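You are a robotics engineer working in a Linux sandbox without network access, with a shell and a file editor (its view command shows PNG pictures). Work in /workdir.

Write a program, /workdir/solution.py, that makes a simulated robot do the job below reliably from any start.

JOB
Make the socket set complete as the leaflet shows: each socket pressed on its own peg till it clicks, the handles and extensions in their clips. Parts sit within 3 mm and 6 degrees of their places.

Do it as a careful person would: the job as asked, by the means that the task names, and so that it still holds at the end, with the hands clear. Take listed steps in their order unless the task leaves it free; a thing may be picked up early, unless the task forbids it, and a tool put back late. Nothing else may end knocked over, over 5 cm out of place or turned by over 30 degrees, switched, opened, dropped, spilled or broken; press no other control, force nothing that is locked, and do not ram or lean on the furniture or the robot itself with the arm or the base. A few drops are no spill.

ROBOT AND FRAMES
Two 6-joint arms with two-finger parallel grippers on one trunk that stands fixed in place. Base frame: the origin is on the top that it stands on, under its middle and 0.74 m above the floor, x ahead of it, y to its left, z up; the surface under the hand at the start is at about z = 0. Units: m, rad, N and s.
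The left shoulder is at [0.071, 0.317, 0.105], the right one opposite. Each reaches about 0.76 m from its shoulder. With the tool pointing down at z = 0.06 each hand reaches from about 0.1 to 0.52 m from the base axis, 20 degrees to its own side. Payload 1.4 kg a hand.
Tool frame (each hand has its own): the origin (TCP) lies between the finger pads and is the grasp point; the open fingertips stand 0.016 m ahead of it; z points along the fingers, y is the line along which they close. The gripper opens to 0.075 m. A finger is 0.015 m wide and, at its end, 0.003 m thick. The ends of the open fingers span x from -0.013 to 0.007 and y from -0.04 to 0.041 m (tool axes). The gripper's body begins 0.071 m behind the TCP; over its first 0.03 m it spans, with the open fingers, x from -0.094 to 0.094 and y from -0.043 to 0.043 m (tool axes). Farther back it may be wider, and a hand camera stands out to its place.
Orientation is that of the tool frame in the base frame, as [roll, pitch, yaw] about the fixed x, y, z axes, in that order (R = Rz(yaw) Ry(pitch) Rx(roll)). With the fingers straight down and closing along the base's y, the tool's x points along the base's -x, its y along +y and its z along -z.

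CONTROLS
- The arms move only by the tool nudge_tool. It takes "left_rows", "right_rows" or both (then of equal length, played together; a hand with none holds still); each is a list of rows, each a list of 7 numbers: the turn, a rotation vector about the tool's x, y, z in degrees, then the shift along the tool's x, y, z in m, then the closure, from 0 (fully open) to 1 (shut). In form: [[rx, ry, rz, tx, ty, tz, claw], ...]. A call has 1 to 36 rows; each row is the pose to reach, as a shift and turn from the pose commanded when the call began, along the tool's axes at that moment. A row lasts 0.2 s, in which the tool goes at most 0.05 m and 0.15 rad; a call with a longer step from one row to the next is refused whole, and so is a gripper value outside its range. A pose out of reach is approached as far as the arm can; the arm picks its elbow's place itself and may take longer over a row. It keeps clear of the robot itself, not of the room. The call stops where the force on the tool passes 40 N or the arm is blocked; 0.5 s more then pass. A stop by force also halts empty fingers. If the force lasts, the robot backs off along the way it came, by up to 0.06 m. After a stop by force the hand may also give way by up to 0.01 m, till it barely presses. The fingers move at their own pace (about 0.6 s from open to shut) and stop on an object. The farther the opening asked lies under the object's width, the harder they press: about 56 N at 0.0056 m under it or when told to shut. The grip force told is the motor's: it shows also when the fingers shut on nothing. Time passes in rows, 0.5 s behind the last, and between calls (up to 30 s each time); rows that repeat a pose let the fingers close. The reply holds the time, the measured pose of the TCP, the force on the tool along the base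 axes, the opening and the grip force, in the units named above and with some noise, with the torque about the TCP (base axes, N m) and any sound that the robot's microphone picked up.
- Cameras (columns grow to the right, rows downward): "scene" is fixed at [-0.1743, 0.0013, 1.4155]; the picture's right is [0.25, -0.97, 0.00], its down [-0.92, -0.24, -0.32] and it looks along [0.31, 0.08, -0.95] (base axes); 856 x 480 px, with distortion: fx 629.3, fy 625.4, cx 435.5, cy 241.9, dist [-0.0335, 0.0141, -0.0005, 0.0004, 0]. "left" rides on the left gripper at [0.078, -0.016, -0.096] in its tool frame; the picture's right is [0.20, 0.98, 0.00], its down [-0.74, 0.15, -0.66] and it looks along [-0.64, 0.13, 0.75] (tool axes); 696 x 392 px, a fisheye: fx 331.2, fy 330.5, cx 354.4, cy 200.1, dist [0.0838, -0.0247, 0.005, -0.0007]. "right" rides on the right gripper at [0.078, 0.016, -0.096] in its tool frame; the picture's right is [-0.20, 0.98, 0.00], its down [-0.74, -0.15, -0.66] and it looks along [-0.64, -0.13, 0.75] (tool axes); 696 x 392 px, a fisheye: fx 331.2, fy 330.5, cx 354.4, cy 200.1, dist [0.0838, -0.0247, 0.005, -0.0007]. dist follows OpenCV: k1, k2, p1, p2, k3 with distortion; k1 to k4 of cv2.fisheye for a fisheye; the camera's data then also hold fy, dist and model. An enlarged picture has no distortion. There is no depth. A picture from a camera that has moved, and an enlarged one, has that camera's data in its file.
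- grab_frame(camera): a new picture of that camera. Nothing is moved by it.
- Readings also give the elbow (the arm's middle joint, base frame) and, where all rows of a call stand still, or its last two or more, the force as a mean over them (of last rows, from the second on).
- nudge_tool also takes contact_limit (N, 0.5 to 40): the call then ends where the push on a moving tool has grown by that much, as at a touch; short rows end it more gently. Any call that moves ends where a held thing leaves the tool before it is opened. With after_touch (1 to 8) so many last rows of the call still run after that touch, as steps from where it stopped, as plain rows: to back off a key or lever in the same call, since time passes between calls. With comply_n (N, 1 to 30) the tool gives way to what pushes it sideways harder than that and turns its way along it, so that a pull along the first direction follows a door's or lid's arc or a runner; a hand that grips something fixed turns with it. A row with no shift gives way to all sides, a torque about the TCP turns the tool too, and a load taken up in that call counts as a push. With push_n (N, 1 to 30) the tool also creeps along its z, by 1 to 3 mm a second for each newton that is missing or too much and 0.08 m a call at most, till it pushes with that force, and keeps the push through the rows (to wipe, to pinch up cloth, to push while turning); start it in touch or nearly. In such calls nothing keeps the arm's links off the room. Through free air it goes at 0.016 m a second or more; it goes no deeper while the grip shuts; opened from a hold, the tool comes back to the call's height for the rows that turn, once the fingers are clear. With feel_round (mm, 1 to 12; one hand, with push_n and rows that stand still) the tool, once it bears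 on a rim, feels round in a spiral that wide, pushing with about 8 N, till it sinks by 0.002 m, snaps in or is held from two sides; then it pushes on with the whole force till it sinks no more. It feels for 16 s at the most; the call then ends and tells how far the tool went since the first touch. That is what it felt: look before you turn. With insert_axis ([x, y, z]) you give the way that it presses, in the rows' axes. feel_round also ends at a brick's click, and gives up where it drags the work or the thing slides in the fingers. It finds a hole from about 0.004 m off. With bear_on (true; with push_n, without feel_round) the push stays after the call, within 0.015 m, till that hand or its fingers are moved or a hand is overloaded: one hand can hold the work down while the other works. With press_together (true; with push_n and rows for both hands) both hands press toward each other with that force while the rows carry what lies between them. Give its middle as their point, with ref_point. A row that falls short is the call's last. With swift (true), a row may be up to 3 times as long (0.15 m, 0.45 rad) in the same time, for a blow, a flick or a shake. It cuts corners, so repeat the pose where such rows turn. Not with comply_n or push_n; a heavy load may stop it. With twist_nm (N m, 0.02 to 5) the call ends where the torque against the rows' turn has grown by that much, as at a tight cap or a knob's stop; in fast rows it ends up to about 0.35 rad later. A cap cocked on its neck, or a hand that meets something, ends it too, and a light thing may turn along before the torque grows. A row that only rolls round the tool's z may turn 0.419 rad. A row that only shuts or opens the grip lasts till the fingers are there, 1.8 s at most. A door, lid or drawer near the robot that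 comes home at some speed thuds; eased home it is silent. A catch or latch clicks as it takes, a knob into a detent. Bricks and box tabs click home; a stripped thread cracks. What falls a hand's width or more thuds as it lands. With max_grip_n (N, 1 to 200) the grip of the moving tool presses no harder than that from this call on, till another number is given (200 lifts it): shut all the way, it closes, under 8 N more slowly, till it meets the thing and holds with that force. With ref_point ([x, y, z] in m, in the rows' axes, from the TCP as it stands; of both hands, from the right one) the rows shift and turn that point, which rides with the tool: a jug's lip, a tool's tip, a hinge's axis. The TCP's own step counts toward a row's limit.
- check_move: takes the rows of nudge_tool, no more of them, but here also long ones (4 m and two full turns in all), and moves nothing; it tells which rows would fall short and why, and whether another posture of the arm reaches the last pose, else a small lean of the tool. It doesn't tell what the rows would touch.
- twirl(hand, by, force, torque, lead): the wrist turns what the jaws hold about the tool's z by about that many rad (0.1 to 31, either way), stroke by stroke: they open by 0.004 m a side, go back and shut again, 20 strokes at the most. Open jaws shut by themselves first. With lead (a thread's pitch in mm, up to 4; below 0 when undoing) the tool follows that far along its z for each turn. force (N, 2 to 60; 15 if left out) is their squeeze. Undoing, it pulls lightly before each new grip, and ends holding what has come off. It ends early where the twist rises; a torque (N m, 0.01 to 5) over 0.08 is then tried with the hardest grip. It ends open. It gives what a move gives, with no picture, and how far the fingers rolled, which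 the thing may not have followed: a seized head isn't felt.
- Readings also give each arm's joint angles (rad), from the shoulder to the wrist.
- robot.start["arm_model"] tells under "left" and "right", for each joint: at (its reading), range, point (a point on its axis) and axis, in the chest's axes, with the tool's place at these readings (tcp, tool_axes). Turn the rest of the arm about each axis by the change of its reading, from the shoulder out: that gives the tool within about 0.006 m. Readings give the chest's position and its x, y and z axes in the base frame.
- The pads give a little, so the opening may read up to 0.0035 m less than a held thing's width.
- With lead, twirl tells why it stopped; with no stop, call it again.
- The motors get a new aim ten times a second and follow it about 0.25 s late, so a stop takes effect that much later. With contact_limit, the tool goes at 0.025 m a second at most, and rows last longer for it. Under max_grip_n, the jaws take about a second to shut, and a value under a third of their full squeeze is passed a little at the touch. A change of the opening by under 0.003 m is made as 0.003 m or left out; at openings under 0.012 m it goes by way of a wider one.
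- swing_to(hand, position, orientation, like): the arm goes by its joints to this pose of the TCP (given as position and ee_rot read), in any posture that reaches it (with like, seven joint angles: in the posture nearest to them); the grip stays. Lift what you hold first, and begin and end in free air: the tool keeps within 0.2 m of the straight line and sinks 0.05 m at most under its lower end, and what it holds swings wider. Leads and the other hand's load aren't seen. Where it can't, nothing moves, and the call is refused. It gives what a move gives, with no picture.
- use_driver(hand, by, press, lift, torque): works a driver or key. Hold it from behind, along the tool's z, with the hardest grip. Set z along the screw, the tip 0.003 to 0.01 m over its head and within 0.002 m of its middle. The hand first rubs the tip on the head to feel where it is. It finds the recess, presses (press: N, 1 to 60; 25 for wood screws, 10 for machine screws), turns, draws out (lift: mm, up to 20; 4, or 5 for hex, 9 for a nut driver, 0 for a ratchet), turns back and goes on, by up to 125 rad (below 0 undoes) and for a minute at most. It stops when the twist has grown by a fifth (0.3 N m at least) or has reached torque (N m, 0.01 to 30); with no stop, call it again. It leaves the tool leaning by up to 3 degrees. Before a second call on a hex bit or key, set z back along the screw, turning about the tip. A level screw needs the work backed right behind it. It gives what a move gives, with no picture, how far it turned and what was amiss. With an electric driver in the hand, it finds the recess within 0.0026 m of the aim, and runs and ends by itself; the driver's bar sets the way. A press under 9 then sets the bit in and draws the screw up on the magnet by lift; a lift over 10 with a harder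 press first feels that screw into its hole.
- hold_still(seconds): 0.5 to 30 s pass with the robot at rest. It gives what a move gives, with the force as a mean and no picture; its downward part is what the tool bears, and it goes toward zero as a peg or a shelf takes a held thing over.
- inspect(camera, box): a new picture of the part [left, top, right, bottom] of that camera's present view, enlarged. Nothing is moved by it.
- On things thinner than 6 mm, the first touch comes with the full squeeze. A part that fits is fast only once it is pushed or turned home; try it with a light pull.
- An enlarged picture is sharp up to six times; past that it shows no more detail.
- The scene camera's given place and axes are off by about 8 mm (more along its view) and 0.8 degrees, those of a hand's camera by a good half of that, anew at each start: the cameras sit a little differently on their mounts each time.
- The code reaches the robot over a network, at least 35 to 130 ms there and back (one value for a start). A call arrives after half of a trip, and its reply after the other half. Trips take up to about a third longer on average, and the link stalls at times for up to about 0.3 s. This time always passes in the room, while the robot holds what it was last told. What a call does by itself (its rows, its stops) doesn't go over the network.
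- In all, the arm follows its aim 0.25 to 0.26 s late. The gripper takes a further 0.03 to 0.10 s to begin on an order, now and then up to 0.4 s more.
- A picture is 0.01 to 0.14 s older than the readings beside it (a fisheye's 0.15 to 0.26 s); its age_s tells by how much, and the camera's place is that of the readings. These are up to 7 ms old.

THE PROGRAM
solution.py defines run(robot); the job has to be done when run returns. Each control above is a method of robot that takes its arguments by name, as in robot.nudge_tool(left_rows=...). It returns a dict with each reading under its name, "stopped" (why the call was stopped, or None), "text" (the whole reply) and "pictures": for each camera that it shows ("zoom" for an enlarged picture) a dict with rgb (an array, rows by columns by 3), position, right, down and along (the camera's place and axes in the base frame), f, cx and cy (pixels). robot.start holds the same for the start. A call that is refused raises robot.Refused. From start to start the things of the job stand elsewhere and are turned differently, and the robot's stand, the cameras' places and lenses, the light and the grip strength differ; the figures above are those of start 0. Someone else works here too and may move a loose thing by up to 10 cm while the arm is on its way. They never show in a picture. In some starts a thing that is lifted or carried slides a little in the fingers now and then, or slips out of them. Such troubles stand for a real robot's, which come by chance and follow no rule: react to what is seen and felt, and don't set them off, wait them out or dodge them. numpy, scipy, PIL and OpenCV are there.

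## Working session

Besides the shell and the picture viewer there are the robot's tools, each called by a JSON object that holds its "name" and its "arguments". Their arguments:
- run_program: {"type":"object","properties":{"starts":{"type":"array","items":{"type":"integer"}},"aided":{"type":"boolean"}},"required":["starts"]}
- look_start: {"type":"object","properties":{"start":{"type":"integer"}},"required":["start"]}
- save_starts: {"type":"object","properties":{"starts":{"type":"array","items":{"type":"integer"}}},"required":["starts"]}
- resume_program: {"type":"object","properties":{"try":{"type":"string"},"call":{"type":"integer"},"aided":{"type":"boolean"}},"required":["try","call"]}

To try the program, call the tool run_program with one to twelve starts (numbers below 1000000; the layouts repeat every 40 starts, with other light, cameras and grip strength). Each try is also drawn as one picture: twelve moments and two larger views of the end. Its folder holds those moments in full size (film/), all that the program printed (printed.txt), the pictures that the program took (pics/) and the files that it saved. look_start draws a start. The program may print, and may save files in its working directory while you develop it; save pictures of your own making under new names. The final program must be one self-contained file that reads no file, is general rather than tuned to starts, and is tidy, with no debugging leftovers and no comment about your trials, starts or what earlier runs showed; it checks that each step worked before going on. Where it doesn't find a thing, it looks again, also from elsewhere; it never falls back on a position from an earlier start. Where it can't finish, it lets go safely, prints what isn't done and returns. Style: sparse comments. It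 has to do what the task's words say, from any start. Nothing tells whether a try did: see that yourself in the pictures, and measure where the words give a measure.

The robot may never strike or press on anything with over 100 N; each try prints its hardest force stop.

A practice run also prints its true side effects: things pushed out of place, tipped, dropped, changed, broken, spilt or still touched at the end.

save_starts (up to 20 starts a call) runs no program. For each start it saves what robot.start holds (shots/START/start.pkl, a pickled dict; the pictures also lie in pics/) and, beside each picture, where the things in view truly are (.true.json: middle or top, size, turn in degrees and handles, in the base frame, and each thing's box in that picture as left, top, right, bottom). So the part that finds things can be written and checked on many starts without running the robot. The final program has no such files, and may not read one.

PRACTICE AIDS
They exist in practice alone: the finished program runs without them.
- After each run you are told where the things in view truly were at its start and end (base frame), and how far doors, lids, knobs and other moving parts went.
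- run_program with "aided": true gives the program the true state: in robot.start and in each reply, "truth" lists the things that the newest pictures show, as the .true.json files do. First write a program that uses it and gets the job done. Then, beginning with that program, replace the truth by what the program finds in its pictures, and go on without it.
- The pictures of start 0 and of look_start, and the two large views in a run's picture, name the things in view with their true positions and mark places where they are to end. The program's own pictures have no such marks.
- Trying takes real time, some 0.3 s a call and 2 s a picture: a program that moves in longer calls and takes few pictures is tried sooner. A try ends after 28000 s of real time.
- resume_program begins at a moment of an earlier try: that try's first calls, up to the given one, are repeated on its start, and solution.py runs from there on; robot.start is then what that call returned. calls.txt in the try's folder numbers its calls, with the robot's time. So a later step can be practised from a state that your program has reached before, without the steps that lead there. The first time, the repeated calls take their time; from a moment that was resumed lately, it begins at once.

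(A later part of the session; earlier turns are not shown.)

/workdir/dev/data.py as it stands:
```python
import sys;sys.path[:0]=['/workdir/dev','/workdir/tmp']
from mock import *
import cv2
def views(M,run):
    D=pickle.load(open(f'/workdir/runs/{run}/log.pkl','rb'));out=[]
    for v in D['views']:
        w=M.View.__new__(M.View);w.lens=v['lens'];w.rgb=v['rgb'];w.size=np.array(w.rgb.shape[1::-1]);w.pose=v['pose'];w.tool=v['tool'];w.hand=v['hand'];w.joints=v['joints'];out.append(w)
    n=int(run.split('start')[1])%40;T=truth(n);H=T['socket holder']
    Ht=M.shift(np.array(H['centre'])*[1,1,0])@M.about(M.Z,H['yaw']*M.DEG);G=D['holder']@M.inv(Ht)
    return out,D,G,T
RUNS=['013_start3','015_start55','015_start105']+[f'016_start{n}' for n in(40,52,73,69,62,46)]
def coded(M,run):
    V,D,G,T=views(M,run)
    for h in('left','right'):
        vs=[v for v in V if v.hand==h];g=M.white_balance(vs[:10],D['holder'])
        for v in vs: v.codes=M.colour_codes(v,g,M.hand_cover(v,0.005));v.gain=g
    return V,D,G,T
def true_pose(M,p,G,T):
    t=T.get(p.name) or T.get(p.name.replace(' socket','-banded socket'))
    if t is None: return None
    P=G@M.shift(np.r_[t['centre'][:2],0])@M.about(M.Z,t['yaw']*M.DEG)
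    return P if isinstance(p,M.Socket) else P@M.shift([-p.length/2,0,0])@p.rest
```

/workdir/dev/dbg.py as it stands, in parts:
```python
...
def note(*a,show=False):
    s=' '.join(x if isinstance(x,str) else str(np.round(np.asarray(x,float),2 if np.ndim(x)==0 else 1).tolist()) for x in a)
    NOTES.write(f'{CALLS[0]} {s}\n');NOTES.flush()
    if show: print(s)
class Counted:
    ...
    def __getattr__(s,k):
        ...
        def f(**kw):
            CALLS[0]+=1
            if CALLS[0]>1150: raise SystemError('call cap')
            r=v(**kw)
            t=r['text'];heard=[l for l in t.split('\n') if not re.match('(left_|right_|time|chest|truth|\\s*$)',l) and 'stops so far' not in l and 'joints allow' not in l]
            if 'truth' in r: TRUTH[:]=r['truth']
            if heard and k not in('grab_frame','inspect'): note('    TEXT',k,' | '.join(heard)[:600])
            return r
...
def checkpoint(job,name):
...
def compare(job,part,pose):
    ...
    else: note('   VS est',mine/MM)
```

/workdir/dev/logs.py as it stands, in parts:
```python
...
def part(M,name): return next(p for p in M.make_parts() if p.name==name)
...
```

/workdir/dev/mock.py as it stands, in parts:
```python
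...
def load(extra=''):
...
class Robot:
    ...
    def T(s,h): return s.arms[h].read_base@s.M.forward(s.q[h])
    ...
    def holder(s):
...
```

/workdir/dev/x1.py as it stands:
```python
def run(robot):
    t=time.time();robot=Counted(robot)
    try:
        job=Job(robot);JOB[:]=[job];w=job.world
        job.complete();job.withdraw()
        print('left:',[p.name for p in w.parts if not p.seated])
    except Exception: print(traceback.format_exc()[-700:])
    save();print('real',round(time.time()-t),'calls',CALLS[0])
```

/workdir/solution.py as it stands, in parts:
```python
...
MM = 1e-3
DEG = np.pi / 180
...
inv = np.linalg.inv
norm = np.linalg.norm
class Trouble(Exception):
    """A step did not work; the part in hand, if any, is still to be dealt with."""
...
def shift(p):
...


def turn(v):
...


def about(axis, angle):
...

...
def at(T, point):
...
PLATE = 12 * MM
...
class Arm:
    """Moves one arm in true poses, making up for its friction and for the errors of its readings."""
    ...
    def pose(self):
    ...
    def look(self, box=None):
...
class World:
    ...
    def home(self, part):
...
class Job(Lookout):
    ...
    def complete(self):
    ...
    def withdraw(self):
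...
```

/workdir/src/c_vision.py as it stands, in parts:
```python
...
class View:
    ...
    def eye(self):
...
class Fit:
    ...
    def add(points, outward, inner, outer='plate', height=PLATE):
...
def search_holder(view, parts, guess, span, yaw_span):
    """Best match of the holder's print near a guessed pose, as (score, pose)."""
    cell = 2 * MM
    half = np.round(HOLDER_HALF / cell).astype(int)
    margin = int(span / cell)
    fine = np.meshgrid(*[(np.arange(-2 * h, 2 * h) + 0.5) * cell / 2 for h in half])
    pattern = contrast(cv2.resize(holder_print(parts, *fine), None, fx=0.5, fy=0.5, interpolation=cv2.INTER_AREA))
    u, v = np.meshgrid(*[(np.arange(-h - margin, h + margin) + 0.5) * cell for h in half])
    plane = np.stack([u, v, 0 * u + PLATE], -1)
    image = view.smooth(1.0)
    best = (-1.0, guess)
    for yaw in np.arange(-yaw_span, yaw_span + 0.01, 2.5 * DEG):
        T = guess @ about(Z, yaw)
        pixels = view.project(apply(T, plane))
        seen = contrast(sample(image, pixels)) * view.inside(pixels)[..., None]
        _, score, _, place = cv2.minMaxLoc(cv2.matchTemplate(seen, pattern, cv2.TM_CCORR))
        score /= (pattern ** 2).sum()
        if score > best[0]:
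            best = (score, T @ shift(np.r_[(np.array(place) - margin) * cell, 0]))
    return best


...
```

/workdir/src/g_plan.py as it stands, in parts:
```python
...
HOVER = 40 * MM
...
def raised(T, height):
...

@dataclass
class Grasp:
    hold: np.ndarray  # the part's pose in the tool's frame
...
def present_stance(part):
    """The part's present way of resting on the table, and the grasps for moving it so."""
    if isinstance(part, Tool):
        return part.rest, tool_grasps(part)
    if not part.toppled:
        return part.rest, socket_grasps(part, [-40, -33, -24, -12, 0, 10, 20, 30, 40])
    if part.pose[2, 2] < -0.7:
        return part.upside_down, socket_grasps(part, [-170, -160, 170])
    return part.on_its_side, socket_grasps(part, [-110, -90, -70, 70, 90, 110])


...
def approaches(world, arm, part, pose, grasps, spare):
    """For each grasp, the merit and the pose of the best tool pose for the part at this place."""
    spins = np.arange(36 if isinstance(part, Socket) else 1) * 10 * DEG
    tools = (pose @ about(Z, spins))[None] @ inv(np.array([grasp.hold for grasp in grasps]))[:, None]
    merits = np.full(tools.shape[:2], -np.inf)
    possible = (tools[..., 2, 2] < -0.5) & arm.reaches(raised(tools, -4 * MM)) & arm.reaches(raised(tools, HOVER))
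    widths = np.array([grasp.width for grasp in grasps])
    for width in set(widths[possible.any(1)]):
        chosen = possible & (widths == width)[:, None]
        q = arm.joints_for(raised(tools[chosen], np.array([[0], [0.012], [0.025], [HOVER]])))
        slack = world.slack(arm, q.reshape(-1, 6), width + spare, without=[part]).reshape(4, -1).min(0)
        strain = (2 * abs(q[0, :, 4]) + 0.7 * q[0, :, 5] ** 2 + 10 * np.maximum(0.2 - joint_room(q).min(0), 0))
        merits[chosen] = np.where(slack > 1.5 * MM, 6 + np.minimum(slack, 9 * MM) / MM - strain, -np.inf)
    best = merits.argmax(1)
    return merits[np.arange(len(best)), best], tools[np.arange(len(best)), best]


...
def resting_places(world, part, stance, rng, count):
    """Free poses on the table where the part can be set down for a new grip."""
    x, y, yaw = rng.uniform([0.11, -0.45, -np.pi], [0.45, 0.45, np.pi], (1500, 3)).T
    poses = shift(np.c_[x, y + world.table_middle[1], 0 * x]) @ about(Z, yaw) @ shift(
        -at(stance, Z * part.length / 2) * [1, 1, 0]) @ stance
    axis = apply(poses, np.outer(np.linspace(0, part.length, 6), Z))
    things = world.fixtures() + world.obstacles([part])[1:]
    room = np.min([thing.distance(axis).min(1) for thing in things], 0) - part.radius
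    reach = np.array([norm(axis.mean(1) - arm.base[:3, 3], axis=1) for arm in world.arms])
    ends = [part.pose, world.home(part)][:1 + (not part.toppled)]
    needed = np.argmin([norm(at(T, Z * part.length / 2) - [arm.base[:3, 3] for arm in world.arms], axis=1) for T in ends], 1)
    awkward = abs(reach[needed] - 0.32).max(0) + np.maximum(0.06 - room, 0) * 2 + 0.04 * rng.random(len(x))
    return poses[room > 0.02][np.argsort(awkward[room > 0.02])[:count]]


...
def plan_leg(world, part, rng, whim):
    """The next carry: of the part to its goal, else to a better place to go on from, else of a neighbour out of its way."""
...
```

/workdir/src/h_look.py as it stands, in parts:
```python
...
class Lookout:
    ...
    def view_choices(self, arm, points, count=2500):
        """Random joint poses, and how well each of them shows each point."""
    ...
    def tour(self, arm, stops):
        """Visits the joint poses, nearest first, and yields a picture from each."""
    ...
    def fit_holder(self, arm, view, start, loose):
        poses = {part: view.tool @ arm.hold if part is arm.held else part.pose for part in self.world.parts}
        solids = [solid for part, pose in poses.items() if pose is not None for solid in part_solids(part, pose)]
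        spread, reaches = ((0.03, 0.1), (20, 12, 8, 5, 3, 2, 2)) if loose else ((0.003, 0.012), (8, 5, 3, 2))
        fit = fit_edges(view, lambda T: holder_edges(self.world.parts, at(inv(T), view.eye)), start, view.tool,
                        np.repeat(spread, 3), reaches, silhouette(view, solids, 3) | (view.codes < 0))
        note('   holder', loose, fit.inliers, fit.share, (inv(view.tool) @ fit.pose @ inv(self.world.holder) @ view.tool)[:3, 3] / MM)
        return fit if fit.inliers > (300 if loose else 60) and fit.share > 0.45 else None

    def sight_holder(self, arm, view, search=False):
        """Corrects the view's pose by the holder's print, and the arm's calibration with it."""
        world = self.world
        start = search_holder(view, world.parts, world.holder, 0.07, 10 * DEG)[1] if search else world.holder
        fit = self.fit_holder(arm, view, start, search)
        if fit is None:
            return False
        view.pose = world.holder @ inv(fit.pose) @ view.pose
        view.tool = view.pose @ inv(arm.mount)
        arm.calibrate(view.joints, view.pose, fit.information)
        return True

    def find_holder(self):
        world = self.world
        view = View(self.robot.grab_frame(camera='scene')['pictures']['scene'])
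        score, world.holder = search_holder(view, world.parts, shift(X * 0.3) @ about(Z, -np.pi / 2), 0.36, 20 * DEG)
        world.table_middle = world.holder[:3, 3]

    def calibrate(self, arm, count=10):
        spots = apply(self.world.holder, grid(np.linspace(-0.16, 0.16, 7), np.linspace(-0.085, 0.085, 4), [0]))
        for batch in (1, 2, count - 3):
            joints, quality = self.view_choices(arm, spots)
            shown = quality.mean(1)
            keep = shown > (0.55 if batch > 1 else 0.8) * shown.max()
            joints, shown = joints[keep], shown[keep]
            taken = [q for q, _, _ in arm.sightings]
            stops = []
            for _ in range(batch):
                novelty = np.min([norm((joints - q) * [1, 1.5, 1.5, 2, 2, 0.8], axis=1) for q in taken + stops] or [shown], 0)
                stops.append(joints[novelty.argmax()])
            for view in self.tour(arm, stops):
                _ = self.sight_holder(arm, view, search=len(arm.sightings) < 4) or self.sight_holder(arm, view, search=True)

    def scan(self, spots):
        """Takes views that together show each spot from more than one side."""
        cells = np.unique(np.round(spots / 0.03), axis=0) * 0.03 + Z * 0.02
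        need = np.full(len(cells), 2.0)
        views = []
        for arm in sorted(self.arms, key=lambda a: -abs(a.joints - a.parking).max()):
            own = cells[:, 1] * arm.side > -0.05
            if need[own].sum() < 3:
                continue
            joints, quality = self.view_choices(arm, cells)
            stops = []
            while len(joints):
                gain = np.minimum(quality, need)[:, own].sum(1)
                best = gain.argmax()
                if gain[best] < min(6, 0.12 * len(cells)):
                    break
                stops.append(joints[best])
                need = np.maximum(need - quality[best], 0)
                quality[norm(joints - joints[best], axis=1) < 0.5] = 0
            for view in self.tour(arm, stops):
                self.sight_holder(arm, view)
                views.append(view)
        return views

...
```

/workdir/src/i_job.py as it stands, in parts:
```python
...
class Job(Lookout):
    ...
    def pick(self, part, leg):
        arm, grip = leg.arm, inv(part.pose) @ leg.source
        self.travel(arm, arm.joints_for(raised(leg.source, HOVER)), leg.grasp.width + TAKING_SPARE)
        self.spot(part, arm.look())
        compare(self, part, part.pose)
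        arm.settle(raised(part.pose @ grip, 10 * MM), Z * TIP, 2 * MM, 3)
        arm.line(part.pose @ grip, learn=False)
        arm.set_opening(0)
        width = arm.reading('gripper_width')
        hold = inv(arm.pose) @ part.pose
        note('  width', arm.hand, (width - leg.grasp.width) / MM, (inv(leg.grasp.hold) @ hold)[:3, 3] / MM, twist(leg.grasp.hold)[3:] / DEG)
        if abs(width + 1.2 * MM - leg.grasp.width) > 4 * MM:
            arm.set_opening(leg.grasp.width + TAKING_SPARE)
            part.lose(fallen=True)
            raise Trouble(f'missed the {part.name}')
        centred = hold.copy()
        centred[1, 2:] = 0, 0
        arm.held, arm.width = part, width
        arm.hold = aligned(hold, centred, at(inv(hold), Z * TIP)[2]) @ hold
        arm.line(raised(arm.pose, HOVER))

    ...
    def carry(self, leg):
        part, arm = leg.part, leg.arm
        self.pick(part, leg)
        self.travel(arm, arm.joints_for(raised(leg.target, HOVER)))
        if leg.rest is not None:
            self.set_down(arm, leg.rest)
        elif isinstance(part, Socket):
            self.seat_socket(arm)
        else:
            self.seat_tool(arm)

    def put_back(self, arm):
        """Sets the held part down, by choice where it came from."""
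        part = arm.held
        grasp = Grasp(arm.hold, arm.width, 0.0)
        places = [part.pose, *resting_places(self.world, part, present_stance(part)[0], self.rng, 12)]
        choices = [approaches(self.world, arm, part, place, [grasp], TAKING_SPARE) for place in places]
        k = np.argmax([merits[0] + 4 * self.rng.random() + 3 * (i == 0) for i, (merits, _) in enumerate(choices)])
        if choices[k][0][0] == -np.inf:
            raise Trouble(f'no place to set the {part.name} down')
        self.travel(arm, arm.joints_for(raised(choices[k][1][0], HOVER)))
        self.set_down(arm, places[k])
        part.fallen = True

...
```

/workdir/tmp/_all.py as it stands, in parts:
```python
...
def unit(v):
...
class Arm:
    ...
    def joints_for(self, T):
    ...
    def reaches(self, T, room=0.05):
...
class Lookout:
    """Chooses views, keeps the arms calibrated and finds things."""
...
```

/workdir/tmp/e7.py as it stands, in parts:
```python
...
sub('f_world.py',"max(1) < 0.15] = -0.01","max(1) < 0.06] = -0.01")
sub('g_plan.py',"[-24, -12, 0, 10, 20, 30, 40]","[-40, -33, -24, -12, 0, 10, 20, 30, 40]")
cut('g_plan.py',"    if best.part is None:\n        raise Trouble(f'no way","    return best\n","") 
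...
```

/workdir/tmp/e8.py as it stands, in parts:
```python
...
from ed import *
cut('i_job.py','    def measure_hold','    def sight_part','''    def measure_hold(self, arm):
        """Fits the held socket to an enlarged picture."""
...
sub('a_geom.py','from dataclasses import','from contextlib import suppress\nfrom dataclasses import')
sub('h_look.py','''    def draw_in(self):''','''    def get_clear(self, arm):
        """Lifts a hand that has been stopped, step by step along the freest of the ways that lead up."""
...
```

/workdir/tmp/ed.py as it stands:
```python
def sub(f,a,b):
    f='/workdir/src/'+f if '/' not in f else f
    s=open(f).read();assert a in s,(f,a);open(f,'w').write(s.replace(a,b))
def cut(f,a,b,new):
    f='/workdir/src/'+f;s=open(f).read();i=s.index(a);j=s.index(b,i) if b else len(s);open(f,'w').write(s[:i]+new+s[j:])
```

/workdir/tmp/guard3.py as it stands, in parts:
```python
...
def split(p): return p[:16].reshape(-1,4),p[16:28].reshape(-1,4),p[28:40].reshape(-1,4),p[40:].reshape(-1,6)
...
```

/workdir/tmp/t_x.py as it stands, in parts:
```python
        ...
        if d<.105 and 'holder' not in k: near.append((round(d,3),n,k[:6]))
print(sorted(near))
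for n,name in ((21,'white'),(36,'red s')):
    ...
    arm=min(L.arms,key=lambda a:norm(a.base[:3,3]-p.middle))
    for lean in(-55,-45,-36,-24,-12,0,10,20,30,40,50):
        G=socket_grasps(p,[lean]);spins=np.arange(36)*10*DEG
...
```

```bash
cd /workdir && cat > tmp/e9.py <<'EOF'
import sys;sys.path[:0]=['/workdir/tmp']
from ed import *
cut('h_look.py','    def find_holder','    def calibrate','''    def find_holder(self):
        """Turns each hand towards the table's middle, and takes the holder's place from the better view of it."""
        world = self.world
        for swing in (0.7, 1.05, 0.3):
            found = []
            for arm in self.arms:
                arm.swing([arm.parking - np.eye(6)[0] * arm.side * swing])
                view = arm.look()
                arm.swing([arm.parking])
                guess = search_holder(view, world.parts, shift(X * 0.3) @ about(Z, -np.pi / 2), 0.36, 20 * DEG)
                fit = self.fit_holder(arm, view, guess, loose=True)
                if fit:
                    level = shift(view.eye) @ turn(np.cross(fit.pose[:3, 2], Z)) @ shift(-view.eye) @ fit.pose
                    found.append((fit.inliers, shift(level[:3, 3] * [1, 1, 0]) @ about(Z, np.arctan2(level[1, 0], level[0, 0]))))
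                    note('FOUND', arm.hand, fit.inliers, level[:3, 3] / MM)
            if found:
                world.holder = max(found, key=lambda item: item[0])[1]
                world.table_middle = world.holder[:3, 3]
                return
        raise Trouble('the holder is not to be found')

''')
sub('h_look.py','0.07, 10 * DEG)[1] if search','0.07, 10 * DEG) if search')
sub('c_vision.py','guessed pose, as (score, pose)."""','guessed pose."""')
sub('c_vision.py',"""        score /= (pattern ** 2).sum()
""","")
sub('c_vision.py',"best = (-1.0, guess)","best = (-np.inf, guess)")
sub('c_vision.py',"""* cell, 0]))
    return best""","""* cell, 0]))
    return best[1]""")
sub('h_look.py',"note('   holder', loose, fit.inliers, fit.share, (inv(view.tool) @ fit.pose @ inv(self.world.holder) @ view.tool)[:3, 3] / MM)","note('   holder', loose, fit.inliers, fit.share, (inv(view.tool) @ fit.pose @ inv(start) @ view.tool)[:3, 3] / MM)")
cut('h_look.py','        for batch in (1, 2, count - 3):','    def scan','''        for batch in (1, 2, count - 3, 3, 3):
            if len(arm.sightings) > count - 3:
                return
            joints, quality = self.view_choices(arm, spots)
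            shown = quality.mean(1)
            keep = shown > (0.55 if batch > 1 else 0.8) * shown.max()
            joints, shown = joints[keep], shown[keep]
            taken = [q for q, _, _ in arm.sightings]
            stops = []
            for _ in range(batch):
                novelty = np.min([norm((joints - q) * [1, 1.5, 1.5, 2, 2, 0.8], axis=1) for q in taken + stops] or [shown], 0)
                stops.append(joints[novelty.argmax()])
            for view in self.tour(arm, stops):
                if not self.sight_holder(arm, view, search=len(arm.sightings) < 4):
                    self.sight_holder(arm, view, search=True)
        if len(arm.sightings) < count / 2:
            raise Trouble(f'the {arm.hand} hand cannot make out the holder')

''')
EOF
python tmp/e9.py; cat > dev/lint.py <<'EOF'
import ast,sys,builtins,collections
src=open('/workdir/solution.py').read();tree=ast.parse(src);defs=collections.defaultdict(list)
for n in ast.walk(tree):
    if isinstance(n,ast.ClassDef):
        for f in n.body:
            if isinstance(f,ast.FunctionDef): defs['.'+f.name].append(f)
for f in tree.body:
    if isinstance(f,ast.FunctionDef): defs[f.name].append(f)
def fits(f,c,m):
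    a=f.args;names=[x.arg for x in a.args][m:];n=len(c.args);kw=[k.arg for k in c.keywords]
    if any(isinstance(x,ast.Starred) for x in c.args) or None in kw: return True
    if n>len(names) and not a.vararg: return False
    if any(k not in names[n:]+[x.arg for x in a.kwonlyargs] for k in kw) and not a.kwarg: return False
    return all(x in kw for x in names[n:len(names)-len(a.defaults)])
known=set(dir(builtins));attrs=set()
for n in ast.walk(tree):
    if isinstance(n,ast.Name) and isinstance(n.ctx,ast.Store): known.add(n.id)
    elif isinstance(n,(ast.FunctionDef,ast.ClassDef)): known.add(n.name);attrs.add(n.name)
    elif isinstance(n,ast.arg): known.add(n.arg)
    elif isinstance(n,ast.alias): known.add((n.asname or n.name).split('.')[0])
    elif isinstance(n,ast.ExceptHandler) and n.name: known.add(n.name)
    if isinstance(n,ast.Attribute) and isinstance(n.ctx,ast.Store): attrs.add(n.attr)
    if isinstance(n,ast.ClassDef): attrs|={t.id for s in n.body for t in ast.walk(s) if isinstance(t,ast.Name) and isinstance(t.ctx,ast.Store)}
used=set()
for n in ast.walk(tree):
    if isinstance(n,ast.Call):
        k='.'+n.func.attr if isinstance(n.func,ast.Attribute) else getattr(n.func,'id',None)
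        if k in defs and k!='.__init__' and not any(fits(f,n,k[0]=='.') for f in defs[k]): print('CALL',n.lineno,ast.unparse(n)[:90])
    if isinstance(n,ast.Name) and isinstance(n.ctx,ast.Load):
        used.add(n.id)
        if n.id not in known: print('NAME',n.lineno,n.id)
    if isinstance(n,ast.Attribute) and isinstance(n.ctx,ast.Load):
        used.add('.'+n.attr)
        if getattr(n.value,'id','') in('arm','self','world','part','leg','view','fit') and n.attr not in attrs and n.attr[0]!='_': print('ATTR',n.lineno,n.attr)
top=[t.id for s in tree.body if isinstance(s,ast.Assign) for t in ast.walk(s) if isinstance(t,ast.Name) and isinstance(t.ctx,ast.Store)]
print('unused:',[k for k in [*defs,*top] if k not in used and '__' not in k and k not in('run','restore')])
EOF
cat > mk.sh <<'EOF'
#!/bin/bash
cd /workdir; cat src/*.py "$@" > solution.py; python dev/lint.py
EOF
./mk.sh dev/dbg.py dev/x1.py
cat > dev/smoke.py <<'EOF'
"""Runs the logic on a kinematic mock, with made-up vision and random faults."""
import sys,collections;sys.path[:0]=['/workdir/dev']
from data import *
M=load('\nNOTES=[]\ndef note(*a): NOTES.append(a)\ndef compare(*a): pass\ndef checkpoint(*a): pass');from _all import *
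n=int(sys.argv[1]);fault=float(sys.argv[2]);rng=np.random.default_rng(n);r=Robot(M,n);job=Job(r);w=job.world;t=time.time()
TRUE={p.name:true_pose(M,p,np.eye(4),r.truth) for p in w.parts}
for i,(k,v) in enumerate(TRUE.items()):
    if v is None: TRUE[k]=shift([.1+.012*i,r.holder()[1,3]+.56*(-1)**i,0])
keep=sys.argv[3].split(',') if len(sys.argv)>3 else None
M.search_holder=lambda *a:r.holder();M.search_leaflet=lambda v,H:H@shift(Y*.16);M.white_balance=lambda *a:np.ones(3,np.float32)
M.fit_edges=lambda view,e,start,*a,**k:Fit(start,np.eye(6)*1e6,500,.8 if rng.random()>fault else .2)
Arm.calibrate=lambda s,q,c,i:s.sightings.append((q,c,i))
def loc(part,views,spots,*a,**k): return [(.8,TRUE[part.name])]
M.locate=loc;M.polish=lambda part,pose,*a,**k:(.8 if rng.random()>fault else .1,pose);M.slide_along=lambda p,pose,v:(.5,pose)
M.agreement=lambda part,poses,*a,**k:.8-abs(np.arange(len(poses))-len(poses)//2)*.01
pick=Job.pick
def _p(s,part,leg):
    r.grip[leg.arm.hand]=0;r.want=leg.grasp.width-.001;pick(s,part,leg)
Job.pick=_p;nud=r.nudge_tool
def _n(**k):
    h='left' if 'left_rows' in k else 'right';a=job.arms[h=='right'];c=k[h+'_rows'][-1][6]
    if c==1 and not a.held and r.width[h]>.01: r.grip[h]=r.want
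    if c<1: r.grip[h]=0
    o=nud(**k)
    if a.held and isinstance(a.held,Socket) and norm(at(a.pose,a.hold[:3,3])-w.home(a.held)[:3,3])<.02 and (a.pose@a.hold)[2,3]<PLATE-.002 and rng.random()>fault: o['text']='heard: snap'
    if rng.random()<fault/8 and job.views and all(p.pose is not None for p in w.parts): o['stopped']='force'
    if a.held and rng.random()<fault/10: r.grip[h]=0;o[h+'_gripper_width']=0
    return o
r.nudge_tool=_n
if keep:
    sv=Job.survey
    def _s(s):
        sv(s)
        for p in w.parts:
            if not any(p.name.startswith(k) for k in keep): p.pose,p.seated=w.home(p),True
    Job.survey=_s
M.Job=lambda robot:job
if hasattr(M,'run'): M.run(r)
else: job.complete();job.withdraw()
print('left',[p.name for p in w.parts if not p.seated],'calls',r.calls,round(time.time()-t),'s',collections.Counter(' '.join(str(x)[:38] for x in a[:2]) for a in M.NOTES if a[0] in('TROUBLE','TOUR','NO WAY')))
EOF
OMP_NUM_THREADS=1 python dev/smoke.py 21 0.15 white,red,long,ratchet 2>&1 | tail -8 | cut -c1-900
```

```text
CALL 16 np.eye(3)
CALL 29 np.eye(4)
CALL 83 np.eye(4)
CALL 201 np.eye(4)
CALL 335 np.eye(6)
CALL 773 np.eye(6)
CALL 1127 np.eye(6)
CALL 1431 np.eye(6)
unused: ['SHOW']
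  File "/workdir/dev/mock.py", line 29, in nudge_tool
    s.to(h,T);s.width[h]=(1-r[6])*0.075;s.rows+=1
    ~~~~^^^^^
  File "/workdir/dev/mock.py", line 22, in to
    M=s.M;q=M.inverse(M.inv(s.arms[h].read_base)@T);assert M.joint_room(q)>-1e-3,('short',q)
                                                           ^^^^^^^^^^^^^^^^^^^^^
AssertionError: ('short', array([ 0.85386718,  0.70787993,  0.99136228,  1.54964229, -0.09203284,
       -0.14637919]))
```

```bash
cd /workdir && sed -i "s/if k in defs and k!='.__init__'/if k in defs and k not in('.__init__','.eye')/" dev/lint.py && sed -i "s/: o\['stopped'\]='force'/: o['stopped']='force';r.cmd={h:r.T(h) for h in r.cmd}/; s/r.grip\[h\]=0;o\[h+'_gripper_width'\]=0/r.grip[h]=0;o[h+'_gripper_width']=0;r.cmd={h:r.T(h) for h in r.cmd}/" dev/smoke.py && (OMP_NUM_THREADS=1 python dev/smoke.py 36 0.2 red,grey,short 2>&1 | tail -6 | cut -c1-900 > tmp/s1.txt &) ; OMP_NUM_THREADS=1 python dev/smoke.py 21 0.15 white,red,long,ratchet 2>&1 | tail -8 | cut -c1-900; sleep 5; cat tmp/s1.txt
```

```text
left ['red socket', 'white socket'] calls 927 50 s Counter({'TROUBLE the right arm stopped: force': 4, 'TROUBLE the red socket is no longer where it w': 4, 'TROUBLE the left arm stopped: force': 4, 'TROUBLE something slipped out of the right han': 4, 'NO WAY white socket': 3, 'TROUBLE the red socket does not click home': 2, 'TROUBLE the long extension is no longer where ': 1, 'TROUBLE something slipped out of the left hand': 1})
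```

```bash
cd /workdir && cat tmp/s1.txt; sed -i 's/for lean in(-55,-45,-36,-24,-12,0,10,20,30,40,50)/for lean in(-48,-44,-40,-36,-33,-28)/; s/^print(sorted(near))//' tmp/t_x.py && python tmp/t_x.py
```

```text
21 -48 19 [15.8  6.9 -3.1] [-0.6  0.3  2.4  1.3 -0.2  0.2] all 7
21 -44 21 [16.5  9.3 -0.1] [-0.3  0.3  2.3  1.3 -0.2  0.2] all 11
21 -40 27 [6.9 7.8 3.7] [-0.1  0.2  2.3  1.3 -0.1  0.1] all 0
21 -36 25 [4.6 6.2 2.6] [-0.1  0.2  2.3  1.3 -0.1  0.1] all 5
21 -33 25 [2.2 5.  1.8] [-0.1  0.1  2.3  1.3 -0.1  0.1] all 2
21 -28 25 [ 2.2  6.3 -1.9] [-0.2 -0.   2.4  1.2 -0.1  0.2] all 2
36 -48 19 [-4.8 -4.5 -5.2] [-0.9  0.3  2.3  1.3 -0.3  0.2] all -5
36 -44 21 [21.3 10.4  1. ] [ 0.3  0.3  2.3  1.3  0.2 -0.2] all 5
36 -40 24 [11.5 12.   9.2] [ 0.   0.3  2.3  1.3  0.1 -0.1] all 2
36 -36 27 [ 9.1 10.4  8.2] [ 0.   0.2  2.3  1.3  0.1 -0.1] all 7
36 -33 26 [7.1 9.2 7.4] [ 0.   0.1  2.3  1.3  0.1 -0.1] all 7
36 -28 25 [ 6.8 10.2  1.3] [ 0.1  0.   2.4  1.2  0.1 -0.2] all 7
```

```bash
cd /workdir && cat > tmp/e10.py <<'EOF'
import sys;sys.path[:0]=['/workdir/tmp']
from ed import *
sub('g_plan.py','''@dataclass
class Grasp:''','''def hovering(arm, T, height=HOVER):
    """The tool's pose so high above T. Fingers that point at the arm's own foot also draw back from it."""
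    back = -T[..., :3, 2] * [1, 1, 0]
    inward = (back * unit((T - arm.base)[..., :3, 3] * [1, 1, 0])).sum(-1, keepdims=True)
    return shift(np.asarray(height)[..., None] * (Z + back * np.clip((inward - 0.42) / 0.1, 0, 1))) @ T


@dataclass
class Grasp:''')
sub('g_plan.py','arm.reaches(raised(tools, HOVER))','arm.reaches(hovering(arm, tools))')
sub('g_plan.py','arm.joints_for(raised(tools[chosen], np.array([[0], [0.012], [0.025], [HOVER]])))','arm.joints_for(hovering(arm, tools[chosen], [[0], [0.012], [0.025], [HOVER]]))')
sub('g_plan.py',"[-40, -33, -24, -12, 0, 10, 20, 30, 40]","[-45, -36, -24, -12, 0, 10, 20, 30, 40]")
sub('i_job.py','raised(leg.source, HOVER)','hovering(arm, leg.source)')
sub('i_job.py','raised(leg.target, HOVER)','hovering(arm, leg.target)')
sub('i_job.py','raised(arm.pose, HOVER)','hovering(arm, arm.pose)')
sub('i_job.py','raised(choices[k][1][0], HOVER)','hovering(arm, choices[k][1][0])')
sub('i_job.py','raised(part.pose @ grip, 10 * MM)','hovering(arm, part.pose @ grip, 10 * MM)')
sub('g_plan.py','rng.uniform([0.11, -0.45','rng.uniform([0.13, -0.45')
EOF
python tmp/e10.py; ./mk.sh dev/dbg.py dev/x1.py; OMP_NUM_THREADS=1 python dev/smoke.py 21 0.03 white,red 2>&1 | tail -8 | cut -c1-900; cat > tmp/t_near.py <<'EOF'
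import sys;sys.path[:0]=['/workdir/dev']
from data import *
M=load();from _all import *
r=Robot(M,21);L=Lookout(r);w=L.world;w.holder=r.holder();w.table_middle=w.holder[:3,3];w.leaflet=w.holder@shift(Y*.16)
for p in w.parts: p.pose=w.home(p);p.seated=True
for k in (0,9,12):
  p=w.parts[k];p.seated=False
  for b in (0,.6,1.2):
    print(p.name,b,[(d,round(max(plan_leg(w,p,L.rng,0).merit,-9))) for d in (60,68,76,84,92) for p.pose in [shift([.06+d*MM*np.cos(b),-.3+d*MM*np.sin(b),0])]])
  p.pose=w.home(p);p.seated=True
EOF
python tmp/t_near.py
```

```text
unused: ['SHOW']
left ['red socket', 'white socket'] calls 2604 84 s Counter({'TROUBLE the white socket does not click home': 14, 'TROUBLE the red socket does not click home': 13, 'TROUBLE the right arm stopped: force': 5, 'TROUBLE something slipped out of the right han': 4})
red socket 0 [(60, -9), (68, -9), (76, 8), (84, 8), (92, 9)]
red socket 0.6 [(60, -9), (68, 3), (76, -9), (84, -9), (92, 5)]
red socket 1.2 [(60, -9), (68, -9), (76, -9), (84, -9), (92, 8)]
white socket 0 [(60, -9), (68, -9), (76, 8), (84, 10), (92, 10)]
white socket 0.6 [(60, -9), (68, -9), (76, -9), (84, -9), (92, 10)]
white socket 1.2 [(60, -9), (68, -9), (76, -9), (84, -9), (92, 8)]
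deep red socket 0 [(60, -9), (68, -9), (76, -9), (84, -9), (92, 5)]
deep red socket 0.6 [(60, -9), (68, -9), (76, -9), (84, -9), (92, 7)]
deep red socket 1.2 [(60, -9), (68, -9), (76, -9), (84, -9), (92, -9)]
```

```bash
cd /workdir && sed -i "s/    o=nud(\*\*k)/    o=nud(**k);a.reply=o/" dev/smoke.py && OMP_NUM_THREADS=1 python dev/smoke.py 21 0.05 white,red,spin 2>&1 | tail -8 | cut -c1-600; sed -i 's/\[-700:\]/[-420:]/' dev/x1.py; sed -i 's/CALLS\[0\]>1150/CALLS[0]>1000/' dev/dbg.py; ./mk.sh dev/dbg.py dev/x1.py
```

```text
    self.follow(path[1:], opening)
    ~~~~~~~~~~~^^^^^^^^^^^^^^^^^^^
  File "/workdir/tmp/_all.py", line 850, in follow
    self.send(aims + aims[-1:], opening)
    ~~~~~~~~~^^^^^^^^^^^^^^^^^^^^^^^^^^^
  File "/workdir/tmp/_all.py", line 826, in send
    raise Trouble(f'the {self.hand} arm stopped: {self.reply["stopped"] or "short of its aim"}')
_all.Trouble: the right arm stopped: force
unused: ['SHOW']
```

{"name": "run_program", "arguments": {"starts": [61,76,86,92,44,95], "aided": true}}

```text
start 61: the program ran to its end; ended at 1396 s after 884 calls; force stops 0; side effects: none; picture: runs/040_start61/film.png
truly, at the start (base frame, m): socket holder middle [0.296, -0.114, 0.018], turned -91.0 degrees; ratchet handle middle [0.455, 0.35, 0.017], turned 14.0 degrees; short extension middle [0.42, -0.467, 0.01], turned -106.0 degrees; long extension middle [0.405, -0.56, 0.009], turned 5.0 degrees; spinner handle middle [0.491, 0.2, 0.013], turned -103.0 degrees; red-banded socket middle [0.173, 0.127, 0.021], turned -114.0 degrees; orange-banded socket middle [0.103, -0.471, 0.021], turned -44.0 degrees; yellow-banded socket middle [0.285, 0.186, 0.021], turned 70.0 degrees; green-banded socket middle [0.287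, -0.436, 0.021], turned 73.0 degrees; teal-banded socket middle [0.352, 0.263, 0.019], turned -116.0 degrees; blue-banded socket middle [0.238, -0.352, 0.019], turned -79.0 degrees; purple-banded socket middle [0.236, 0.25, 0.019], turned 10.0 degrees; pink-banded socket middle [0.442, -0.315, 0.019], turned -179.0 degrees; brown-banded socket middle [0.206, 0.19, 0.019], turned -25.0 degrees; white-banded socket middle [0.138, -0.289, 0.019], turned -53.0 degrees; black-banded socket middle [0.285, 0.293, 0.019], turned 125.0 degrees
truly, at the end (base frame, m): socket holder middle [0.296, -0.114, 0.018], turned -91.0 degrees; ratchet handle middle [0.258, -0.059, 0.035], turned -91.0 degrees; short extension middle [0.256, -0.237, 0.031], turned -91.0 degrees; long extension middle [0.215, -0.023, 0.031], turned -91.0 degrees; spinner handle middle [0.21, -0.2, 0.031], turned -91.0 degrees; red-banded socket middle [0.378, 0.034, 0.033], turned -143.0 degrees; orange-banded socket middle [0.377, -0.02, 0.033], turned 116.0 degrees; yellow-banded socket middle [0.376, -0.07, 0.033], turned 32.0 degrees; green-banded socket middle [0.374, -0.117, 0.033], turned 164.0 degrees; teal-banded socket middle [0.374, -0.16, 0.032], turned 162.0 degrees; blue-banded socket middle [0.372, -0.2, 0.031], turned 22.0 degrees; purple-banded socket middle [0.371, -0.237, 0.031], turned -68.0 degrees; pink-banded socket middle [0.371, -0.271, 0.031], turned 123.0 degrees; brown-banded socket middle [0.314, 0.037, 0.031], turned -44.0 degrees; white-banded socket middle [0.138, -0.289, 0.019], turned -53.0 degrees; black-banded socket middle [0.312, -0.05, 0.031], turned 66.0 degrees
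left: ['white socket']
real 931 calls 884

start 76: the program ran to its end; ended at 1219 s after 730 calls; force stops 0; side effects: none; picture: runs/040_start76/film.png
truly, at the start (base frame, m): socket holder middle [0.319, 0.084, 0.018], turned -97.0 degrees; ratchet handle middle [0.436, 0.545, 0.017], turned -12.0 degrees; short extension middle [0.423, -0.179, 0.01], turned -87.0 degrees; long extension middle [0.335, -0.348, 0.009], turned 0.0 degrees; spinner handle middle [0.443, 0.379, 0.013], turned -92.0 degrees; red-banded socket middle [0.144, 0.282, 0.021], turned -101.0 degrees; orange-banded socket middle [0.173, -0.311, 0.021], turned -24.0 degrees; yellow-banded socket middle [0.29, 0.396, 0.021], turned 73.0 degrees; green-banded socket middle [0.166, -0.203, 0.021], turned 85.0 degrees; teal-banded socket middle [0.354, 0.46, 0.019], turned -144.0 degrees; blue-banded socket middle [0.111, -0.121, 0.019], turned -69.0 degrees; purple-banded socket middle [0.178, 0.458, 0.019], turned -3.0 degrees; pink-banded socket middle [0.217, -0.173, 0.019], turned 130.0 degrees; brown-banded socket middle [0.19, 0.385, 0.019], turned -44.0 degrees; white-banded socket middle [0.181, -0.255, 0.019], turned -83.0 degrees; black-banded socket middle [0.243, 0.476, 0.019], turned 113.0 degrees
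truly, at the end (base frame, m): socket holder middle [0.319, 0.084, 0.018], turned -97.0 degrees; ratchet handle middle [0.289, 0.145, 0.036], turned -97.0 degrees; short extension middle [0.266, -0.033, 0.031], turned -96.0 degrees; long extension middle [0.246, 0.183, 0.031], turned -97.0 degrees; spinner handle middle [0.225, 0.007, 0.031], turned -97.0 degrees; red-banded socket middle [0.414, 0.225, 0.033], turned -75.0 degrees; orange-banded socket middle [0.408, 0.172, 0.033], turned 81.0 degrees; yellow-banded socket middle [0.402, 0.121, 0.033], turned -22.0 degrees; green-banded socket middle [0.396, 0.075, 0.033], turned 138.0 degrees; teal-banded socket middle [0.391, 0.032, 0.031], turned 121.0 degrees; blue-banded socket middle [0.387, -0.008, 0.031], turned -50.0 degrees; purple-banded socket middle [0.382, -0.044, 0.031], turned -140.0 degrees; pink-banded socket middle [0.378, -0.078, 0.031], turned 166.0 degrees; brown-banded socket middle [0.35, 0.234, 0.031], turned -110.0 degrees; white-banded socket middle [0.345, 0.191, 0.031], turned 40.0 degrees; black-banded socket middle [0.34, 0.148, 0.031], turned 37.0 degrees
left: []
real 823 calls 730

start 86: the program ran to its end; ended at 1618 s after 1000 calls; force stops 0; side effects: none; picture: runs/040_start86/film.png
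truly, at the start (base frame, m): socket holder middle [0.353, -0.017, 0.018], turned -93.0 degrees; ratchet handle middle [0.414, 0.456, 0.017], turned 12.0 degrees; short extension middle [0.451, -0.349, 0.01], turned -57.0 degrees; long extension middle [0.21, -0.444, 0.009], turned 8.0 degrees; spinner handle middle [0.449, 0.3, 0.013], turned -96.0 degrees; red-banded socket middle [0.193, 0.221, 0.021], turned -60.0 degrees; orange-banded socket middle [0.156, -0.382, 0.021], turned -2.0 degrees; yellow-banded socket middle [0.291, 0.296, 0.021], turned 80.0 degrees; green-banded socket middle [0.291, -0.317, 0.021], turned 68.0 degrees; teal-banded socket middle [0.38, 0.349, 0.019], turned -125.0 degrees; blue-banded socket middle [0.168, -0.15, 0.019], turned -51.0 degrees; purple-banded socket middle [0.214, 0.371, 0.019], turned -35.0 degrees; pink-banded socket middle [0.359, -0.252, 0.019], turned 167.0 degrees; brown-banded socket middle [0.239, 0.303, 0.019], turned -62.0 degrees; white-banded socket middle [0.186, -0.215, 0.019], turned -38.0 degrees; black-banded socket middle [0.36, 0.292, 0.019], turned 93.0 degrees
truly, at the end (base frame, m): socket holder middle [0.353, -0.017, 0.018], turned -93.0 degrees; ratchet handle middle [0.316, 0.04, 0.036], turned -93.0 degrees; short extension middle [0.308, -0.138, 0.031], turned -93.0 degrees; long extension middle [0.273, 0.077, 0.031], turned -93.0 degrees; spinner handle middle [0.264, -0.099, 0.031], turned -92.0 degrees; red-banded socket middle [0.439, 0.129, 0.033], turned -65.0 degrees; orange-banded socket middle [0.436, 0.075, 0.034], turned -37.0 degrees; yellow-banded socket middle [0.433, 0.025, 0.033], turned 9.0 degrees; green-banded socket middle [0.43, -0.022, 0.033], turned 133.0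 degrees; teal-banded socket middle [0.428, -0.065, 0.031], turned 164.0 degrees; blue-banded socket middle [0.426, -0.105, 0.031], turned -7.0 degrees; purple-banded socket middle [0.424, -0.142, 0.031], turned -164.0 degrees; pink-banded socket middle [0.422, -0.176, 0.031], turned -127.0 degrees; brown-banded socket middle [0.375, 0.134, 0.031], turned -95.0 degrees; white-banded socket middle [0.372, 0.09, 0.031], turned 17.0 degrees; black-banded socket middle [0.37, 0.047, 0.031], turned 50.0 degrees
ows': table.tolist()})
    ~~~~~~~~~~~~^^^^^^^^^^^^^^^^^^^^^^^^^^^^^^^^^^^^^^^^^^^^^^^^^^^^^^^
  File "solution.py", line 788, in command
    self.reply = getattr(self.robot, control)(**arguments)
                 ~~~~~~~~~~~~~~~~~~~~~~~~~~~~^^^^^^^^^^^^^
  File "solution.py", line 1789, in f
    if CALLS[0]>1000: raise SystemError('call cap')
                      ^^^^^^^^^^^^^^^^^^^^^^^^^^^^^
SystemError: call cap

real 1001 calls 1001

start 92: the program ran to its end; ended at 1213 s after 723 calls; force stops 0; side effects: none; picture: runs/040_start92/film.png
truly, at the start (base frame, m): socket holder middle [0.288, 0.084, 0.018], turned -87.0 degrees; ratchet handle middle [0.264, 0.569, 0.017], turned 1.0 degrees; short extension middle [0.348, -0.236, 0.01], turned -82.0 degrees; long extension middle [0.319, -0.367, 0.009], turned -16.0 degrees; spinner handle middle [0.401, 0.398, 0.013], turned -90.0 degrees; red-banded socket middle [0.153, 0.314, 0.021], turned -91.0 degrees; orange-banded socket middle [0.175, -0.294, 0.021], turned -22.0 degrees; yellow-banded socket middle [0.276, 0.388, 0.021], turned 103.0 degrees; green-banded socket middle [0.287, -0.234, 0.021], turned 74.0 degrees; teal-banded socket middle [0.335, 0.473, 0.019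], turned -135.0 degrees; blue-banded socket middle [0.083, -0.076, 0.019], turned -67.0 degrees; purple-banded socket middle [0.152, 0.418, 0.019], turned 9.0 degrees; pink-banded socket middle [0.39, -0.149, 0.019], turned 156.0 degrees; brown-banded socket middle [0.218, 0.399, 0.019], turned -54.0 degrees; white-banded socket middle [0.133, -0.156, 0.019], turned -71.0 degrees; black-banded socket middle [0.219, 0.472, 0.019], turned 74.0 degrees
truly, at the end (base frame, m): socket holder middle [0.288, 0.084, 0.018], turned -87.0 degrees; ratchet handle middle [0.247, 0.137, 0.036], turned -86.0 degrees; short extension middle [0.257, -0.04, 0.031], turned -87.0 degrees; long extension middle [0.199, 0.166, 0.031], turned -87.0 degrees; spinner handle middle [0.209, -0.01, 0.031], turned -86.0 degrees; red-banded socket middle [0.357, 0.239, 0.033], turned -82.0 degrees; orange-banded socket middle [0.36, 0.185, 0.033], turned 138.0 degrees; yellow-banded socket middle [0.363, 0.134, 0.033], turned 29.0 degrees; green-banded socket middle [0.365, 0.088, 0.033], turned 138.0 degrees; teal-banded socket middle [0.368, 0.045, 0.031], turned 138.0 degrees; blue-banded socket middle [0.37, 0.005, 0.031], turned -42.0 degrees; purple-banded socket middle [0.372, -0.032, 0.031], turned -137.0 degrees; pink-banded socket middle [0.374, -0.066, 0.031], turned -150.0 degrees; brown-banded socket middle [0.293, 0.237, 0.031], turned -109.0 degrees; white-banded socket middle [0.296, 0.193, 0.032], turned -39.0 degrees; black-banded socket middle [0.298, 0.15, 0.031], turned -1.0 degrees
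left: []
real 810 calls 723

start 44: the program ran to its end; ended at 1697 s after 1000 calls; force stops 0; side effects: none; picture: runs/040_start44/film.png
truly, at the start (base frame, m): socket holder middle [0.287, 0.199, 0.018], turned -90.0 degrees; ratchet handle middle [0.438, 0.655, 0.017], turned 8.0 degrees; short extension middle [0.351, -0.189, 0.01], turned -91.0 degrees; long extension middle [0.272, -0.29, 0.009], turned 3.0 degrees; spinner handle middle [0.525, 0.398, 0.013], turned -125.0 degrees; red-banded socket middle [0.153, 0.443, 0.021], turned -99.0 degrees; orange-banded socket middle [0.123, -0.104, 0.021], turned -15.0 degrees; yellow-banded socket middle [0.217, 0.42, 0.021], turned 84.0 degrees; green-banded socket middle [0.285, -0.112, 0.021], turned 61.0 degrees; teal-banded socket middle [0.473, 0.53, 0.019], turned -158.0 degrees; blue-banded socket middle [0.125, -0.004, 0.019], turned -62.0 degrees; purple-banded socket middle [0.278, 0.61, 0.019], turned -45.0 degrees; pink-banded socket middle [0.391, -0.029, 0.019], turned 137.0 degrees; brown-banded socket middle [0.159, 0.518, 0.019], turned -44.0 degrees; white-banded socket middle [0.21, -0.085, 0.019], turned -34.0 degrees; black-banded socket middle [0.308, 0.543, 0.019], turned 126.0 degrees
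truly, at the end (base frame, m): socket holder middle [0.287, 0.199, 0.018], turned -90.0 degrees; ratchet handle middle [0.249, 0.254, 0.036], turned -90.0 degrees; short extension middle [0.248, 0.076, 0.031], turned -90.0 degrees; long extension middle [0.203, 0.286, 0.031], turned -90.0 degrees; spinner handle middle [0.203, 0.102, 0.033], turned -89.0 degrees; red-banded socket middle [0.365, 0.349, 0.033], turned -154.0 degrees; orange-banded socket middle [0.365, 0.296, 0.033], turned 6.0 degrees; yellow-banded socket middle [0.365, 0.245, 0.033], turned 178.0 degrees; green-banded socket middle [0.365, 0.198, 0.033], turned 53.0 degrees; teal-banded socket middle [0.365, 0.155, 0.031], turned 104.0 degrees; blue-banded socket middle [0.365, 0.115, 0.031], turned -44.0 degrees; purple-banded socket middle [0.365, 0.078, 0.031], turned -175.0 degrees; pink-banded socket middle [0.365, 0.044, 0.031], turned 170.0 degrees; brown-banded socket middle [0.301, 0.351, 0.031], turned -113.0 degrees; white-banded socket middle [0.301, 0.307, 0.031], turned 36.0 degrees; black-banded socket middle [0.301, 0.264, 0.031], turned 77.0 degrees
ows': table.tolist()})
    ~~~~~~~~~~~~^^^^^^^^^^^^^^^^^^^^^^^^^^^^^^^^^^^^^^^^^^^^^^^^^^^^^^^
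  File "solution.py", line 788, in command
    self.reply = getattr(self.robot, control)(**arguments)
                 ~~~~~~~~~~~~~~~~~~~~~~~~~~~~^^^^^^^^^^^^^
  File "solution.py", line 1789, in f
    if CALLS[0]>1000: raise SystemError('call cap')
                      ^^^^^^^^^^^^^^^^^^^^^^^^^^^^^
SystemError: call cap

real 1056 calls 1001

start 95: the program ran to its end; ended at 1763 s after 1000 calls; force stops 0; side effects: none; picture: runs/040_start95/film.png
truly, at the start (base frame, m): socket holder middle [0.276, -0.224, 0.018], turned -85.0 degrees; ratchet handle middle [0.245, 0.243, 0.017], turned -13.0 degrees; short extension middle [0.355, -0.583, 0.01], turned -83.0 degrees; long extension middle [0.323, -0.666, 0.009], turned -1.0 degrees; spinner handle middle [0.513, 0.058, 0.013], turned -115.0 degrees; red-banded socket middle [0.152, 0.02, 0.021], turned -71.0 degrees; orange-banded socket middle [0.096, -0.535, 0.021], turned 28.0 degrees; yellow-banded socket middle [0.279, 0.099, 0.021], turned 68.0 degrees; green-banded socket middle [0.3, -0.523, 0.021], turned 75.0 degrees; teal-banded socket middle [0.342, 0.152, 0.019], turned -137.0 degrees; blue-banded socket middle [0.168, -0.483, 0.019], turned -103.0 degrees; purple-banded socket middle [0.156, 0.088, 0.019], turned 19.0 degrees; pink-banded socket middle [0.368, -0.457, 0.019], turned -177.0 degrees; brown-banded socket middle [0.08, -0.038, 0.019], turned -12.0 degrees; white-banded socket middle [0.161, -0.533, 0.019], turned -72.0 degrees; black-banded socket middle [0.281, 0.161, 0.019], turned 118.0 degrees
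truly, at the end (base frame, m): socket holder middle [0.276, -0.224, 0.018], turned -85.0 degrees; ratchet handle middle [0.233, -0.172, 0.036], turned -85.0 degrees; short extension middle [0.249, -0.349, 0.034], turned -85.0 degrees; long extension middle [0.185, -0.144, 0.031], turned -85.0 degrees; spinner handle middle [0.2, -0.319, 0.031], turned -85.0 degrees; red-banded socket middle [0.341, -0.067, 0.033], turned -104.0 degrees; orange-banded socket middle [0.345, -0.121, 0.033], turned 175.0 degrees; yellow-banded socket middle [0.35, -0.171, 0.033], turned 75.0 degrees; green-banded socket middle [0.354, -0.218, 0.033], turned 172.0 degrees; teal-banded socket middle [0.358, -0.261, 0.031], turned -139.0 degrees; blue-banded socket middle [0.361, -0.301, 0.031], turned -98.0 degrees; purple-banded socket middle [0.365, -0.337, 0.031], turned -124.0 degrees; pink-banded socket middle [0.424, -0.498, 0.011], turned -132.0 degrees; brown-banded socket middle [0.277, -0.071, 0.031], turned -44.0 degrees; white-banded socket middle [0.281, -0.115, 0.031], turned 34.0 degrees; black-banded socket middle [0.285, -0.158, 0.031], turned 78.0 degrees
 view = arm.look()
  File "solution.py", line 1798, in _l
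    v=_look(self,box)
  File "solution.py", line 757, in look
    view = View(self.robot.grab_frame(camera=self.hand)['pictures'][self.hand])
                ~~~~~~~~~~~~~~~~~~~~~^^^^^^^^^^^^^^^^^^
  File "solution.py", line 1789, in f
    if CALLS[0]>1000: raise SystemError('call cap')
                      ^^^^^^^^^^^^^^^^^^^^^^^^^^^^^
SystemError: call cap

real 1036 calls 1001
```

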